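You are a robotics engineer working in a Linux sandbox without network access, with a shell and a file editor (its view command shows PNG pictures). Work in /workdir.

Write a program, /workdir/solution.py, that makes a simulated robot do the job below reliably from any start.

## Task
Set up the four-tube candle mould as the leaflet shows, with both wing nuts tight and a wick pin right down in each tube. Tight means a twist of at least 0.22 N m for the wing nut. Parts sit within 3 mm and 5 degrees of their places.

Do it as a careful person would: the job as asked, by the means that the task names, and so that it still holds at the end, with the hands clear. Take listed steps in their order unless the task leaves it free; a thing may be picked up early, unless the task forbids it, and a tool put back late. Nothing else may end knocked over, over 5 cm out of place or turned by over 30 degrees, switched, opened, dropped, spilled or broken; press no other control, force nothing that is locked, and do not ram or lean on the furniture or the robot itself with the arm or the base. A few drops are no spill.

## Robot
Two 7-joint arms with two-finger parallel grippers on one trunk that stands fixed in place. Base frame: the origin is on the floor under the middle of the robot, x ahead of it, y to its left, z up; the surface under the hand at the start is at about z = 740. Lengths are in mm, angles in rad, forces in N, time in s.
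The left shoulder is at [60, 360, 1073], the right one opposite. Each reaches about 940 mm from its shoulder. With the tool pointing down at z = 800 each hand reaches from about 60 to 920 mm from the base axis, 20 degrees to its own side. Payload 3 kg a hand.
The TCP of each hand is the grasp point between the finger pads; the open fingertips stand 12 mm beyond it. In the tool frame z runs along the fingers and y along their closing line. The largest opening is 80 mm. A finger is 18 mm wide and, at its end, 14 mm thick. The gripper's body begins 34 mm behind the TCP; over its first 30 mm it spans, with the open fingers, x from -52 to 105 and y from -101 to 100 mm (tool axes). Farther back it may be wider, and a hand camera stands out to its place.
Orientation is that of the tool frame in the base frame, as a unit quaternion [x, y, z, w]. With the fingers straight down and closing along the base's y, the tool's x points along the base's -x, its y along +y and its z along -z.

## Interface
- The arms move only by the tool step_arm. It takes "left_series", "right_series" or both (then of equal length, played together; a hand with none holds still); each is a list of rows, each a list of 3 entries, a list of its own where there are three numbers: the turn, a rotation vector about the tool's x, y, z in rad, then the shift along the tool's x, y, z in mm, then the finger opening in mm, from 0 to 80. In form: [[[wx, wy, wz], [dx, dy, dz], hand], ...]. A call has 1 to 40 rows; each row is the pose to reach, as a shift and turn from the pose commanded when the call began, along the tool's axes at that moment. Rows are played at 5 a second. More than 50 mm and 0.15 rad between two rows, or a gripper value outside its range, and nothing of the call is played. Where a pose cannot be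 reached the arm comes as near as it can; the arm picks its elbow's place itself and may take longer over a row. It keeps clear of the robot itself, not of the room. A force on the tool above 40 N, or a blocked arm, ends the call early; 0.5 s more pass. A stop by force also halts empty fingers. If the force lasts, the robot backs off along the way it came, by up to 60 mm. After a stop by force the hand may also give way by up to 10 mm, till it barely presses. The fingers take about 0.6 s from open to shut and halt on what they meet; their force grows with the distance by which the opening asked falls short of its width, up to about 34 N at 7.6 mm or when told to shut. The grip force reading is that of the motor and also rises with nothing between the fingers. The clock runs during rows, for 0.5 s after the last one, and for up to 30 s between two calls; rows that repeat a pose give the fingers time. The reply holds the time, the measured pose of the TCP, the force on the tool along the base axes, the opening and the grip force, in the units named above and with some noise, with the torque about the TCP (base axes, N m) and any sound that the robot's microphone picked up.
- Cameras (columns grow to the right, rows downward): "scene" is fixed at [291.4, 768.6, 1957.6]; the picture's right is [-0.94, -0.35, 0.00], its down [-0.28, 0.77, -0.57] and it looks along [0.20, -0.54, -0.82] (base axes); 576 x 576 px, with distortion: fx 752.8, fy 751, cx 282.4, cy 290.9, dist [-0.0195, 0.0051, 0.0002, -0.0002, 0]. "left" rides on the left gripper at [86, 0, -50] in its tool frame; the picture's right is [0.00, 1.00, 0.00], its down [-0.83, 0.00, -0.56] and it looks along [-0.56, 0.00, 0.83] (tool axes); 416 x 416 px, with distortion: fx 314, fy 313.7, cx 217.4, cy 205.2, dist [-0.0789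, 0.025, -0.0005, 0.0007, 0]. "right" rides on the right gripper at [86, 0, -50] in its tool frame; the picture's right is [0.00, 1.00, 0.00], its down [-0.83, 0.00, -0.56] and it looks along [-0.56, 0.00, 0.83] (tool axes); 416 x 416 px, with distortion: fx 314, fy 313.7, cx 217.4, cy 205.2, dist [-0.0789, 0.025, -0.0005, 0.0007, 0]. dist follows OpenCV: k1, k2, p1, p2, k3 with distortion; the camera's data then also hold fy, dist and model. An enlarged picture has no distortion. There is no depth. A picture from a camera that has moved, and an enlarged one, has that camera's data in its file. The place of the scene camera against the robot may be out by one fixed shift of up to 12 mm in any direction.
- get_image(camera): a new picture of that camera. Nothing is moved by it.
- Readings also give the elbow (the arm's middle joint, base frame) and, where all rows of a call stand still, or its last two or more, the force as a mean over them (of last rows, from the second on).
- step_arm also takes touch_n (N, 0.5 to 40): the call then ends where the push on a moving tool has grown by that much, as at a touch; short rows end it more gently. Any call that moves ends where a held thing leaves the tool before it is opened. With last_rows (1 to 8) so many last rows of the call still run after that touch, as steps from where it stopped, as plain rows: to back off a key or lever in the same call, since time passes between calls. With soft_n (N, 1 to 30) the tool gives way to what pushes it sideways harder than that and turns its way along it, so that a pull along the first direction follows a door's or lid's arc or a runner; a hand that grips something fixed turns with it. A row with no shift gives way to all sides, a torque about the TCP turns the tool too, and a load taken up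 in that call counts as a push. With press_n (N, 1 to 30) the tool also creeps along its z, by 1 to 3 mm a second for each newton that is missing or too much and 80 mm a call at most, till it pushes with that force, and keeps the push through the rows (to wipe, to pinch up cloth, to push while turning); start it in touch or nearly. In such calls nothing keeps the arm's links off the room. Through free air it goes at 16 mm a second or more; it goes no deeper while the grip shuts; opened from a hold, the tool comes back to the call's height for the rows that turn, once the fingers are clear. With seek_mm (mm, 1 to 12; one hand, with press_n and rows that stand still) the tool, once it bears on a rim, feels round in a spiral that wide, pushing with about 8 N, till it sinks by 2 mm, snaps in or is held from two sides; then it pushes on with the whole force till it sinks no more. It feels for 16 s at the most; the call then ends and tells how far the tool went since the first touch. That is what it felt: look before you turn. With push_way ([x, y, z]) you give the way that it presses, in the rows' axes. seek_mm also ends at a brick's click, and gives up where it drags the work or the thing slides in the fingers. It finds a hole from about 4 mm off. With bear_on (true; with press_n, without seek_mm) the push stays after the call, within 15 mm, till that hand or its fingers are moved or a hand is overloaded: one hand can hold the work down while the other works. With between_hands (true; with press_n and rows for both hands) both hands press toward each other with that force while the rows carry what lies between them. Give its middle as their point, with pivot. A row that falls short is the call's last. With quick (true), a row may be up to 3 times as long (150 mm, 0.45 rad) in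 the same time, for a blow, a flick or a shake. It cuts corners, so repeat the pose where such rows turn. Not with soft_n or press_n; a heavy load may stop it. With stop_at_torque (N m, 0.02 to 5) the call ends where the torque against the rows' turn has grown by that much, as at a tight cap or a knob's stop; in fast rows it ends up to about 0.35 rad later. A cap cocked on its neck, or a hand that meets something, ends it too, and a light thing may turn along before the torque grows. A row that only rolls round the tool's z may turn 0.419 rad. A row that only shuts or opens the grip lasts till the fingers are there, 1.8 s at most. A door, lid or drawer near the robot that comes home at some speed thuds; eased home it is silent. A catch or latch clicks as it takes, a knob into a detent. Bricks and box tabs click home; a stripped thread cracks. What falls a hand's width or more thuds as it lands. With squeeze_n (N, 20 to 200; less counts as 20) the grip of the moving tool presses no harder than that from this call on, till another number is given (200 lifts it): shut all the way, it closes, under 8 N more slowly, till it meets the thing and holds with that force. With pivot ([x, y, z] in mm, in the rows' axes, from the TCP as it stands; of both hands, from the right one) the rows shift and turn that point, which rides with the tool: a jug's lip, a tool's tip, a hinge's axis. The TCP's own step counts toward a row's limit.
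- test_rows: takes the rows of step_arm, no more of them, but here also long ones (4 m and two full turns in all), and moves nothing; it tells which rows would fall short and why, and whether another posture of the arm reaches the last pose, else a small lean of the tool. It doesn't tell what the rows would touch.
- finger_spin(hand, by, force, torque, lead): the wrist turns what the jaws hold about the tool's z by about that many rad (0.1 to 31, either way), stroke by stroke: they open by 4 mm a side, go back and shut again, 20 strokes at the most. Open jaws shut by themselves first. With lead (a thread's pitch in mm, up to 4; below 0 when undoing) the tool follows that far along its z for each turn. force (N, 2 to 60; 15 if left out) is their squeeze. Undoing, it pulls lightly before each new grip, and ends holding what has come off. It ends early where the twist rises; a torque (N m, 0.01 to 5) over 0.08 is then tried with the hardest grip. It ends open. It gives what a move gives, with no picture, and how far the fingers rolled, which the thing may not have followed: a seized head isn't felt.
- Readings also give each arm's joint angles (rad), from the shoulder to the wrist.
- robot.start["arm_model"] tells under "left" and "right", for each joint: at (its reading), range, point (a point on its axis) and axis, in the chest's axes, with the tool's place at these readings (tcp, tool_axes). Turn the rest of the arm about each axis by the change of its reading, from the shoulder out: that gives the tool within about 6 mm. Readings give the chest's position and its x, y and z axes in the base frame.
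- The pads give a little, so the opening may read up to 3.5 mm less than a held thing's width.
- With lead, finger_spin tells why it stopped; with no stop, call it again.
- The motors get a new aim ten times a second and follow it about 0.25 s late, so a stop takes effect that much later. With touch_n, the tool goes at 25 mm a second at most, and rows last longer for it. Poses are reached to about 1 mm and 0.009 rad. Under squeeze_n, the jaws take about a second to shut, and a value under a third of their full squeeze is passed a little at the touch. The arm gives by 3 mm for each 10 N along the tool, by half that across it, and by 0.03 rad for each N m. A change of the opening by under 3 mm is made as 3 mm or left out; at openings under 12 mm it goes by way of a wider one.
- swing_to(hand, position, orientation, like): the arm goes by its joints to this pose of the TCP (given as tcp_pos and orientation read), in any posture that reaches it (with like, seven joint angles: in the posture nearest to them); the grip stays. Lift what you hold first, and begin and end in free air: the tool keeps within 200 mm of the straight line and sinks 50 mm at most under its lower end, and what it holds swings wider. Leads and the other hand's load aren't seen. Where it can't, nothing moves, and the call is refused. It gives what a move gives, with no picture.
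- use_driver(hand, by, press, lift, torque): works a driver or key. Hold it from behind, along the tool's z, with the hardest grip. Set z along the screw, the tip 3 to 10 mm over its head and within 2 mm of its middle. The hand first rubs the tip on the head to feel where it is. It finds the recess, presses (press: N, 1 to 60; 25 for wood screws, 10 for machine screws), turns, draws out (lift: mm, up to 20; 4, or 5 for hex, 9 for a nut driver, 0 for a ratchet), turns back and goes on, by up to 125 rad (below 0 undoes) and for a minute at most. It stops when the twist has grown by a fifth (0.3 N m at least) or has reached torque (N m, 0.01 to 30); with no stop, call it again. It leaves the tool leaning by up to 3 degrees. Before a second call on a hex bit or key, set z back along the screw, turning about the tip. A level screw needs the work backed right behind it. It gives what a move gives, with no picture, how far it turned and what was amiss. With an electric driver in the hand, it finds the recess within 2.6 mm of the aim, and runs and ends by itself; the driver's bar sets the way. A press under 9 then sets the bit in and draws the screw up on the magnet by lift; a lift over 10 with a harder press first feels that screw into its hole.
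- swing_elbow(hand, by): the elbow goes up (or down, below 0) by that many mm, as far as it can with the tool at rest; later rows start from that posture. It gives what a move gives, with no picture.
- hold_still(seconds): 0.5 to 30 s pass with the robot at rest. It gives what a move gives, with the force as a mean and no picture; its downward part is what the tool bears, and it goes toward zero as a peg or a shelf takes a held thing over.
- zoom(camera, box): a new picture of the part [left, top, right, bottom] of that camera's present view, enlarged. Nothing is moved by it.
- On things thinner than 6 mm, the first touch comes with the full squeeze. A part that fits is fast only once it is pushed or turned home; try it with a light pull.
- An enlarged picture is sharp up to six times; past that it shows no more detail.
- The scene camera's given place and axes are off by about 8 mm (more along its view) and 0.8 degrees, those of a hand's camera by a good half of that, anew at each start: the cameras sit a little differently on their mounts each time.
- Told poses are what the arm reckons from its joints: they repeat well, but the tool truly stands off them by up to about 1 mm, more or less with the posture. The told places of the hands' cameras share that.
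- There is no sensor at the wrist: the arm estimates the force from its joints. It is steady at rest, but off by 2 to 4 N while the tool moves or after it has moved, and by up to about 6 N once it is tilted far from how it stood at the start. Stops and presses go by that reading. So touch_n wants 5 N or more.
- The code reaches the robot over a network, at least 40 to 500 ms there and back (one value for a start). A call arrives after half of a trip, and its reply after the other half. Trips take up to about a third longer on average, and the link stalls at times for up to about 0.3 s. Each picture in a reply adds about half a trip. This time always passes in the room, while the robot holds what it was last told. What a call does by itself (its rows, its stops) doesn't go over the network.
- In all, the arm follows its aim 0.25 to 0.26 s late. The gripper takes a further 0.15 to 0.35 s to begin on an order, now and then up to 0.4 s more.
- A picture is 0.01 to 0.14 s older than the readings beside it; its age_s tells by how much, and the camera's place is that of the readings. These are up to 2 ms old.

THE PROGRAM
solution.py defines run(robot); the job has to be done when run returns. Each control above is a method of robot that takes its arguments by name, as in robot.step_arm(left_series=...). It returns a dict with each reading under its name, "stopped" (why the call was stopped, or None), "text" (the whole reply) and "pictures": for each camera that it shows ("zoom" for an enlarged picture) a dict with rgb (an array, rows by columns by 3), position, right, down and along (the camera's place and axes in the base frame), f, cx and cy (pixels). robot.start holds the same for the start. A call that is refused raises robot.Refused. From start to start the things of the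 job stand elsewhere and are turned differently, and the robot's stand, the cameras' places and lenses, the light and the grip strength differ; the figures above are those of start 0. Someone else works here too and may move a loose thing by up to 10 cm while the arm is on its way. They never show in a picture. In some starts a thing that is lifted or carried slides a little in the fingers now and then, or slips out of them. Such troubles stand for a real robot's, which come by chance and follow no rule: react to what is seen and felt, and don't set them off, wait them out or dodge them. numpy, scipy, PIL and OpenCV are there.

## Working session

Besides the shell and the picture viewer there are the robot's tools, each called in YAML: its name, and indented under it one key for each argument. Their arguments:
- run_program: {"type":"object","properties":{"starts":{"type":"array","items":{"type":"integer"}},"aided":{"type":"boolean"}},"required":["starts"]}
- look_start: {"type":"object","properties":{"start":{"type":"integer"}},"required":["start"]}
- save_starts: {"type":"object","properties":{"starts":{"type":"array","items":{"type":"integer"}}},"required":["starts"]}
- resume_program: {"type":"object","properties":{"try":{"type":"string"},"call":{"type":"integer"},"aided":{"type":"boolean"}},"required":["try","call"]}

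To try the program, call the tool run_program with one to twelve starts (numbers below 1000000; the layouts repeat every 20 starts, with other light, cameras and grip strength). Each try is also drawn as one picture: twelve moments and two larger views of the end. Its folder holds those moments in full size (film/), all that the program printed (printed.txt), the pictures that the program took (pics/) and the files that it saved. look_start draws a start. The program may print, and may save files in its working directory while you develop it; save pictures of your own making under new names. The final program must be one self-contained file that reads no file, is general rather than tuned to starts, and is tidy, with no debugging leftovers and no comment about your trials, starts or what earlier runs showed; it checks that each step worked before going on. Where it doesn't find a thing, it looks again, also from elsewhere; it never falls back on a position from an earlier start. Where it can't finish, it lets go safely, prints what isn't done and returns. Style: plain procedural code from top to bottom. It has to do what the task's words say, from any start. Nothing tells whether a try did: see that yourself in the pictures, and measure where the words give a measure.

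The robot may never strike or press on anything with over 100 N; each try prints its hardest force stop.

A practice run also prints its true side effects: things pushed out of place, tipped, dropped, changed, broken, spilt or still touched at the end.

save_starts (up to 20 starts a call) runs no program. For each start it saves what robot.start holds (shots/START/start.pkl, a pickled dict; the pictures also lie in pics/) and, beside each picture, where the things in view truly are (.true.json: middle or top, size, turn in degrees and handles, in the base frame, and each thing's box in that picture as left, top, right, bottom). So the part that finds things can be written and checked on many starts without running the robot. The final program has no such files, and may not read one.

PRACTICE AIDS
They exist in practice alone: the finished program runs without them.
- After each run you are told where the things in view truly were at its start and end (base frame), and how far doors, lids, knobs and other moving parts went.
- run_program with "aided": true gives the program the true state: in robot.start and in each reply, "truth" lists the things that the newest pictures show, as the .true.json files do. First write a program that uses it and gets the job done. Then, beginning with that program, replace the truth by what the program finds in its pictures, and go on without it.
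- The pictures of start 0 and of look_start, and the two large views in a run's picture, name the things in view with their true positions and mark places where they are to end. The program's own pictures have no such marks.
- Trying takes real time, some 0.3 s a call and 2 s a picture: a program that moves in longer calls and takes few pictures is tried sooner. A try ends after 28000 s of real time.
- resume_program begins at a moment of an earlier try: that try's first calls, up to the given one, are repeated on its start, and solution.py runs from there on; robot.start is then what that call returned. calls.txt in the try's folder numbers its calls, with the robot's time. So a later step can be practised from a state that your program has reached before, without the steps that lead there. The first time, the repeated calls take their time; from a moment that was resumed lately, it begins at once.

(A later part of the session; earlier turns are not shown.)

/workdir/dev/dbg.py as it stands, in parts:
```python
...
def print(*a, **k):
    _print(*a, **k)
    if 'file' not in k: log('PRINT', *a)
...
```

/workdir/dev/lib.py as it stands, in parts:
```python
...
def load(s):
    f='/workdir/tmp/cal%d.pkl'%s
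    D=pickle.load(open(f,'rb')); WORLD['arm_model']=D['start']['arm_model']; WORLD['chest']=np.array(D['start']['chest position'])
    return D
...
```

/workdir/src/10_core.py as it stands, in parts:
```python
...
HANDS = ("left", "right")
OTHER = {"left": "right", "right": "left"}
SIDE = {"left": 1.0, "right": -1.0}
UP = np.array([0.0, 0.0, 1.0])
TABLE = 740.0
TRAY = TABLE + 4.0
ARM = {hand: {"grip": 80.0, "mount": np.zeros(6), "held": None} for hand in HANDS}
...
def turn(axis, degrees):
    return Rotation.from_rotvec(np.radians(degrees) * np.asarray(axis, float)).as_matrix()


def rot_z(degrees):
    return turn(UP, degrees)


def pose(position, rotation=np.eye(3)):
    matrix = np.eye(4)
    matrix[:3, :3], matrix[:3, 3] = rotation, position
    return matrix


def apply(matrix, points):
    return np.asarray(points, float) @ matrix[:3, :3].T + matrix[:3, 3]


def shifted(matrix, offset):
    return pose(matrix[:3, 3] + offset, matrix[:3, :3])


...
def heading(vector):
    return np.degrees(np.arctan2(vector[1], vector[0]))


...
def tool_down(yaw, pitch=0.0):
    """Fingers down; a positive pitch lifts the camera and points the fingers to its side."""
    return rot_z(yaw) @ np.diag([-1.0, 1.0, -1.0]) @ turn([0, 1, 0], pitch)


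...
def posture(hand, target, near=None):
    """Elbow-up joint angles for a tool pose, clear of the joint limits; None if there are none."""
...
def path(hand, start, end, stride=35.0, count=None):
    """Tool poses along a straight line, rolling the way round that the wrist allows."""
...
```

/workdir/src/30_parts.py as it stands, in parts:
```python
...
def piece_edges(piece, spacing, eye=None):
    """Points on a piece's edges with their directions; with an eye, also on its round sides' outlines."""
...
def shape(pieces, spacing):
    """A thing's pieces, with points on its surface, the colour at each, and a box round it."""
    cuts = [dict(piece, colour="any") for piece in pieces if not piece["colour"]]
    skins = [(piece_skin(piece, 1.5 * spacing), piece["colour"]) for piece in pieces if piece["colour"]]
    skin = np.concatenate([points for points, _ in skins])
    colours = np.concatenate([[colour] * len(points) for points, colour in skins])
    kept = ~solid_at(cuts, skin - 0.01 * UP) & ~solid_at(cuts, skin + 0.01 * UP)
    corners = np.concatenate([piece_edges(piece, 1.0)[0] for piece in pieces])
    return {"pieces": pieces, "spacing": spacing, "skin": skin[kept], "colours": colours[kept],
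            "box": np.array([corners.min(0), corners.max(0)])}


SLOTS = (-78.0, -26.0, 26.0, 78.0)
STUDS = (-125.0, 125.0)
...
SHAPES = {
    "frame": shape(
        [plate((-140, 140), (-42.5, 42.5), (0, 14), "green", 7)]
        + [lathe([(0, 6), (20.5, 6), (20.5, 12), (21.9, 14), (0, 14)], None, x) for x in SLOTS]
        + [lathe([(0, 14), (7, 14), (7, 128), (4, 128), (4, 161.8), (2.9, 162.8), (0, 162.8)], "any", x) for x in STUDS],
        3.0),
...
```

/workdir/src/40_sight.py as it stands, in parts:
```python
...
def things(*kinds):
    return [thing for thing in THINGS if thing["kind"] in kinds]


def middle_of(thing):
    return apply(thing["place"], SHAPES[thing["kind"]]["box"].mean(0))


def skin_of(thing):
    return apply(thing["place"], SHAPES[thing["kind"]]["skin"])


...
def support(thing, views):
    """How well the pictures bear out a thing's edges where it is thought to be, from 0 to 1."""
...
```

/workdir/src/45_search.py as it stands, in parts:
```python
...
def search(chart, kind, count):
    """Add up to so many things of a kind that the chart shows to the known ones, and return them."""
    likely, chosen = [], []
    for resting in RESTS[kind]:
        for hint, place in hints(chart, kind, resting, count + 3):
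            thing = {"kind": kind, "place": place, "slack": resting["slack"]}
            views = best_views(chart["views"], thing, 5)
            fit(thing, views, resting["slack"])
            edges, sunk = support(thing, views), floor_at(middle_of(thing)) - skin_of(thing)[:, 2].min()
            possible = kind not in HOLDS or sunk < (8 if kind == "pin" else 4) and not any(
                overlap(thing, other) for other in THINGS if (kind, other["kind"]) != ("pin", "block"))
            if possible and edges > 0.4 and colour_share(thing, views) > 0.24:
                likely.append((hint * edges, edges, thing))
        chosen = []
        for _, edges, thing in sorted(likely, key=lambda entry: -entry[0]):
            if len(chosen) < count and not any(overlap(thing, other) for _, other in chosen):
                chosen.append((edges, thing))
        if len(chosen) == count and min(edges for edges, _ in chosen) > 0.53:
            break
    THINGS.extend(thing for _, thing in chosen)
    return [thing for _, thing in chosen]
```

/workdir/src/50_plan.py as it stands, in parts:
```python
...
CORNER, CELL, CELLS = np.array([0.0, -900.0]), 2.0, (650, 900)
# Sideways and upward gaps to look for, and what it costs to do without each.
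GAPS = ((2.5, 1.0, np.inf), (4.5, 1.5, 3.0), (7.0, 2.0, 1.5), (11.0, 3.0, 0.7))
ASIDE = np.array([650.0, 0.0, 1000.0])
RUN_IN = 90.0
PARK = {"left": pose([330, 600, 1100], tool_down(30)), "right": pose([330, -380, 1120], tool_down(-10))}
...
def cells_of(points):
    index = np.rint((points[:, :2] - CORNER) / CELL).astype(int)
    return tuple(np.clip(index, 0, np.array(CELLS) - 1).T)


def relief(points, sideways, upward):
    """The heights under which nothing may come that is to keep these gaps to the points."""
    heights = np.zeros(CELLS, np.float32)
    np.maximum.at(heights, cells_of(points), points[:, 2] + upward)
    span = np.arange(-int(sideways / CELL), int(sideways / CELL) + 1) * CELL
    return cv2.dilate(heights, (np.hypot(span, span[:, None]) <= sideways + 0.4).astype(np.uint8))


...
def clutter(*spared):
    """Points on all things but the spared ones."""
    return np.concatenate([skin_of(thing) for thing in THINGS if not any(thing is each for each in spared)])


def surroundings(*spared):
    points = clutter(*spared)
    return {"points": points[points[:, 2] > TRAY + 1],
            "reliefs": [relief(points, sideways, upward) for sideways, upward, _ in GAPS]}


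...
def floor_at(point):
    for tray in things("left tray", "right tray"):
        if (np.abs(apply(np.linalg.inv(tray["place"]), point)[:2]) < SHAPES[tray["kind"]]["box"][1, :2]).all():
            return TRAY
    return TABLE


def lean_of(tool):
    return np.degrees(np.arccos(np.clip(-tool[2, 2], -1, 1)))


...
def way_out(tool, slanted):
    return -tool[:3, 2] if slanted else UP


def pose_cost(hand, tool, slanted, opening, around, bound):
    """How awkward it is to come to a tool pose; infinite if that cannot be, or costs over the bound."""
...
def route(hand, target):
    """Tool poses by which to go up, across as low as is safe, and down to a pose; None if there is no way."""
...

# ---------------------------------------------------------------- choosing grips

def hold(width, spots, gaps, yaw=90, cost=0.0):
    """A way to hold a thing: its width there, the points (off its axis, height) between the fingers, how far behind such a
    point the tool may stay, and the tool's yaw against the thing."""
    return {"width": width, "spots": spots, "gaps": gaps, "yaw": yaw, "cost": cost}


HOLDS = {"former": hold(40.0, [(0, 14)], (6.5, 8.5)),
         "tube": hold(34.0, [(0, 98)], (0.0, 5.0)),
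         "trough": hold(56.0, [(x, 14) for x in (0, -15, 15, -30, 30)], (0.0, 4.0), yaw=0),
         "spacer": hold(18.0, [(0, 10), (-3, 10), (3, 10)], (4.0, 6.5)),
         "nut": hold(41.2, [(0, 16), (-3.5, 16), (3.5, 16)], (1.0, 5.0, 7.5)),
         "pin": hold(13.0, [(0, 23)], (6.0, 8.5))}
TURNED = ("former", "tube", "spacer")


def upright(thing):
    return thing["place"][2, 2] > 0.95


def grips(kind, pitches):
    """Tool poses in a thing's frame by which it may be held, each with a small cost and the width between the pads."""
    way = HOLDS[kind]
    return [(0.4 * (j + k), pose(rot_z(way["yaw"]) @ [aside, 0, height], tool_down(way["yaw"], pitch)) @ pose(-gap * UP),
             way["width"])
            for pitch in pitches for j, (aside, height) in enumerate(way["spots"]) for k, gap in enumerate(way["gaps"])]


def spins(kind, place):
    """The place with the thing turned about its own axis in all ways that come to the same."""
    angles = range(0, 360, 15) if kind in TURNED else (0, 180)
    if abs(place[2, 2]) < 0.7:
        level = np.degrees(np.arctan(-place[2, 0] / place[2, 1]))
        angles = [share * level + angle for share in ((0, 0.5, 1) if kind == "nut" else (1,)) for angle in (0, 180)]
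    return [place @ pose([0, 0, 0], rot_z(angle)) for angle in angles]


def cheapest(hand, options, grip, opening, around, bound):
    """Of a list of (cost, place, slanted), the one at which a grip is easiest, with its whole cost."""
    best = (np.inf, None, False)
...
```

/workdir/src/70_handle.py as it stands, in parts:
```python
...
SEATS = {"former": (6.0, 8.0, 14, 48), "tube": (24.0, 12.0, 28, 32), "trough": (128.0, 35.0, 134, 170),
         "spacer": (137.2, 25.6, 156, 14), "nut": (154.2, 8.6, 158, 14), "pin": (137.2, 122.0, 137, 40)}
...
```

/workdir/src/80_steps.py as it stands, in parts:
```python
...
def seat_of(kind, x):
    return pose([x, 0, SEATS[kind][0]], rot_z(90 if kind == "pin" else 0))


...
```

```bash
cd /workdir && python3 - <<'EOF'
def sub(p,a,b):
    s=open(p).read(); assert s.count(a)==1,(p,a,s.count(a)); open(p,'w').write(s.replace(a,b))
sub('src/30_parts.py','''    corners = np.concatenate([piece_edges(piece, 1.0)[0] for piece in pieces])
    return {"pieces": pieces, "spacing": spacing, "skin": skin[kept], "colours": colours[kept],
            "box": np.array([corners.min(0), corners.max(0)])}''','''    edges = np.concatenate([piece_edges(piece, 1.5)[0] for piece in pieces])
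    return {"pieces": pieces, "spacing": spacing, "skin": skin[kept], "colours": colours[kept], "edges": edges,
            "box": np.array([edges.min(0), edges.max(0)])}''')
sub('src/50_plan.py','GAPS = ((2.5, 1.0, np.inf), (4.5, 1.5, 3.0), (7.0, 2.0, 1.5), (11.0, 3.0, 0.7))','GAPS = ((4.0, 1.0, np.inf), (6.0, 1.5, 2.5), (8.5, 2.0, 1.2), (12.0, 3.0, 0.6))')
sub('src/50_plan.py','''    return np.concatenate([skin_of(thing) for thing in THINGS if not any(thing is each for each in spared)])''','''    return np.concatenate([apply(thing["place"], SHAPES[thing["kind"]][part]) for part in ("skin", "edges")
                           for thing in THINGS if not any(thing is each for each in spared)])''')
sub('src/45_search.py','''            edges, sunk = support(thing, views), floor_at(middle_of(thing)) - skin_of(thing)[:, 2].min()
''','''            edges, sunk = support(thing, views), floor_at(middle_of(thing)) - skin_of(thing)[:, 2].min()
            if kind in HOLDS and kind != "pin" and abs(sunk) < 3:
                thing["place"] = shifted(thing["place"], sunk * UP)
''')
s=open('src/50_plan.py').read()
s=s[:s.index('# ---------------------------------------------------------------- choosing grips')]
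s+='''# ---------------------------------------------------------------- choosing grips

# For each part: its width between the fingers, the height of the point to hold it by, the tool's yaw against it,
# and how far the tool may stay beside and behind that point.
HOLDS = {"former": (40.0, 14, 90, (0,), (6.5, 8.5)),
         "tube": (34.0, 98, 90, (0,), (0.0, 5.0)),
         "trough": (56.0, 14, 0, (0, -15, 15, -30, 30), (0.0, 4.0)),
         "spacer": (18.0, 10, 90, (0, -3, 3), (4.0, 6.5)),
         "nut": (41.2, 16, 90, (0, -3.5, 3.5), (1.0, 5.0, 7.5)),
         "pin": (13.0, 23, 90, (0, -3.5, 3.5), (6.0, 8.0))}
TURNED = ("former", "tube", "spacer")
PITCHES = (0, 6, -6, 12, -12, 21, -21, 32)
PITCHES_LYING = (-45, -48, -52, -58, -66, -76, -90, 66, 69, 73, 80, 90, 100)


def upright(thing):
    return thing["place"][2, 2] > 0.95


def grips(thing):
    """The ways to hold a thing as it now rests: a small cost, the tool's pose, and the width between the pads."""
    kind, place = thing["kind"], thing["place"]
    width, height, yaw, asides, gaps = HOLDS[kind]
    centres, pitches, spin = [], PITCHES, 0.0
    if place[2, 2] < -0.7:
        pitches = [180 + pitch for pitch in PITCHES]
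    elif not upright(thing):
        pitches, spin = PITCHES_LYING, np.degrees(np.arctan(-place[2, 0] / (place[2, 1] + 1e-9)))
    if kind == "nut" and not upright(thing):
        centres += [(1.0, pose([0, 0, 7.75], turn([1, 0, 0], tip) @ tool_down(flip)), 15.5)
                    for tip in (90, -90) for flip in (0, 180)]
    if kind != "nut" or abs(spin) < 7:
        step = 15 if kind in TURNED and not spin else 180
        centres += [(0.0, pose([0, 0, height], tool_down(yaw + spin + angle, pitch)), width)
                    for pitch in pitches for angle in range(0, 360, step)]
    return [(cost + 0.4 * (bool(aside) + k), place @ centre @ pose([aside, 0, -gap]), width)
            for cost, centre, width in centres for aside in asides for k, gap in enumerate(gaps)]


def spun(place, step):
    return [place @ pose([0, 0, 0], rot_z(angle)) for angle in range(0, 360, step)]


def choose(thing, goals, bound=25.0):
    """The hand, the grip and the goal, of a list of (cost, place), with which a thing is best moved; None if none do."""
    around, best, placings = surroundings(thing), None, {}
    slants = (False,) if thing["kind"] == "pin" and upright(thing) else (False, True)
    for hand in sorted(HANDS, key=lambda hand: -SIDE[hand] * thing["place"][1, 3]):
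        crossing = max(-SIDE[hand] * thing["place"][1, 3], 0) / 40
        for extra, tool, width in grips(thing):
            hold = np.linalg.inv(tool) @ thing["place"]
            for tight, slanted in [(tight, slanted) for slanted in slants for tight in (0, 1)]:
                opening, cost = int(width) + 14 - 6 * tight, crossing + extra + tight
                cost += pose_cost(hand, tool, slanted, opening, around, bound - cost)
                for price, goal in goals if cost < bound else ():
                    end = goal @ np.linalg.inv(hold)
                    key = hand, width, np.round(end, 2).tobytes()
                    if key not in placings:
                        placings[key] = price + pose_cost(hand, end, False, int(width) + 8, around, bound - price)
                    if cost + placings[key] < bound:
                        bound = cost + placings[key]
                        best = {"cost": bound, "thing": thing, "hand": hand, "tool": tool, "width": width,
                                "opening": opening, "slanted": slanted, "goal": goal}
    return best


def free_spots(thing):
    """The three points on the table or in a tray with most room round them."""
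    heights = relief(clutter(thing), 0, 0)
    table = np.zeros(CELLS, np.uint8)
    feet = np.concatenate([skin_of(each) for each in things("left tray", "right tray", "frame", "leaflet")])
    cv2.fillConvexPoly(table, cv2.convexHull(np.array(cells_of(feet[feet[:, 2] < TABLE + 20]))[::-1].T.copy()), 1)
    near, tall = (CELL * cv2.distanceTransform(free.astype(np.uint8), cv2.DIST_L2, 5)
                  for free in ((heights < TRAY + 2) & (table > 0), heights < TABLE + 55))
    points = CORNER + CELL * np.stack(np.indices(CELLS), -1)
    room = near - np.abs(SHAPES[thing["kind"]]["box"][:, :2]).max()
    worth = np.minimum(room, 30) + 0.3 * np.minimum(tall, 130) - np.linalg.norm(points - thing["place"][:2, 3], axis=-1) / 15
    worth[room < 10], spots = -np.inf, []
    while len(spots) < 3 and np.isfinite(worth.max()):
        spot = points[np.unravel_index(worth.argmax(), CELLS)]
        worth[np.linalg.norm(points - spot, axis=-1) < 70] = -np.inf
        spots.append(np.r_[spot, floor_at(np.r_[spot, TABLE])])
    return spots


def resting_goals(thing):
    """Places at which to put a part down, with their costs: upright, nearly so, or lying."""
    kind, goals = thing["kind"], []
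    tips = [(0.0, 0)]
    if not upright(thing):
        tips += [(tip / 5, side * tip) for tip in (10, 18, 24, 29) for side in (1, -1) if kind != "tube"]
        tips += [(9.0, 90), (9.0, -90)] + [(12.0, tip) for tip in (110, -110) if kind == "former"]
    for rank, spot in enumerate(free_spots(thing)):
        for cost, tip in tips:
            for yaw in range(0, 360, 30):
                rotation = rot_z(yaw) @ turn([1, 0, 0], tip)
                if upright(thing) and kind in TURNED:
                    rotation = rotation @ rot_z(heading(thing["place"][:3, 0]))
                points = SHAPES[kind]["edges"] @ rotation.T
                goals.append((cost + 0.3 * rank, pose(spot - [*points.mean(0)[:2], points[:, 2].min()], rotation)))
    return goals
'''
open('src/50_plan.py','w').write(s)
EOF
cat > dev/t_plan.py <<'EOF'
import sys; sys.path.insert(0,'dev')
from lib import *
from multiprocessing import Pool
cv2.setNumThreads(1)
def sethand(h,T):
    ARM[h].update(pose=T,angles=posture(h,T))
    if ARM[h]['held']: ARM[h]['held']['place']=T@ARM[h]['hold']
def do(P,up):
    th=P['thing']; h=P['hand']; T0=P['tool']; hold=np.linalg.inv(T0)@th['place']; T1=P['goal']@np.linalg.inv(hold); sethand(OTHER[h],PARK[OTHER[h]])
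    txt='%s%s%.1f/%d%s'%(th['kind'][:2],h[0].upper(),P['cost'],lean_of(T0),'s'*P['slanted'])
    if not upright(th): txt+='>%d^%d'%(lean_of(T1),np.degrees(np.arccos(P['goal'][2,2]*.99999)))
    way=way_out(T0,P['slanted']); out=RUN_IN if P['slanted'] else 45
    if route(h,shifted(T0,out*way)) is None: txt+='(R0)'
    ARM[h].update(held=th,hold=hold); sethand(h,shifted(T0,out*way))
    if route(h,shifted(T1,up*UP)) is None: txt+='(R1)'
    sethand(h,T1); ARM[h]['held']=None; sethand(h,shifted(T1,50*UP))
    return txt
def one(s):
    D=load(s); THINGS[:]=pickle.load(open('tmp/things%d.pkl'%s,'rb')); o=[]; t0=time.time()
    for t in things('former','tube','spacer','nut','trough'): t['place']=shifted(t['place'],(floor_at(middle_of(t))-skin_of(t)[:,2].min())*UP)
    for h in HANDS: ARM[h]['held']=None; sethand(h,PARK[h])
    F=things('frame')[0]['place']
    steps=[('former',x) for x in (-78,78,-26,26)]+[('tube',x) for x in (-78,78,-26,26)]+[('trough',0)]+[(k,x) for k in ('spacer','nut') for x in STUDS]+[('pin',x) for x in SLOTS]
    for kind,x in steps:
        goal=F@seat_of(kind,x)
        for k in range(4):
            free=[t for t in things(kind) if not t.get('set')]; P=None
            ly=[t for t in free if not upright(t)]
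            if kind=='pin' and ly:
                P=choose(ly[0],[(h/5,shifted(p,h*UP)) for xx in SLOTS for h in (3,12) for p in spun(F@seat_of('pin',xx),15)])
                o.append('~'+do(P,150) if P else 'pinNONE'); ly[0]['place']=goal; ly[0]['set']=1; break
            for th in free:
                if upright(th): P=choose(th,[(0,p) for p in spun(goal,180 if kind in('trough','pin') else 15)],P['cost'] if P else 9) or P
            if P: 
                tx=do(P,SEATS[kind][1]+32); P['thing']['set']=1
                if P['cost']>5 or '(' in tx: o.append(tx)
                break
            for th in free: P=choose(th,resting_goals(th),P['cost'] if P else 25) or P
            if P is None: o.append(kind+'NONE'); free[0]['place']=goal; free[0]['set']=1; break
            o.append('~'+do(P,30)); th=P['thing']
            if th['place'][2,2]>0.8: th['place']=pose([*th['place'][:2,3],floor_at(th['place'][:3,3])],rot_z(heading(th['place'][:3,0])))
    print(s,'%.0fs'%(time.time()-t0),' '.join(o),flush=True)
with Pool(2) as p: p.map(one,eval(sys.argv[1]),1)
EOF
export OMP_NUM_THREADS=1 OPENBLAS_NUM_THREADS=1; timeout 570 python3 dev/t_plan.py "[0,1,3,5,9,15]"
```

```text
1 74s foL5.5/6 foL5.7/6 spR6.2/21 nutNONE ~piR11.7/16>89^0 piR2.0/7(R1)
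0 116s foL5.5/6 foL5.7/6 foL8.6/5s ~foL4.3/12 spR5.0/6 ~spR6.1/20s ~piR6.5/6>80^0
3 93s foL5.6/6 foL5.5/6 ~spR6.3/20s nutNONE pinNONE
5 115s foL6.3/6 foL6.7/6 foL5.8/0 ~foL6.3/20s spR6.1/6s(R1) ~nuR9.9/12 ~nuR10.9/20>51^18
9 114s foL5.7/6 foL5.5/6 ~foL8.3/20 spR7.1/12s ~spR9.7/20s pinNONE
15 188s foL6.2/6 foL6.0/6 spacerNONE ~nuR9.0/44>27^18 ~nuR13.7/3>0^89 ~nuR9.9/0>0^89 ~nuR9.8/0>0^89 ~nuR9.7/0>0^89 pinNONE
```

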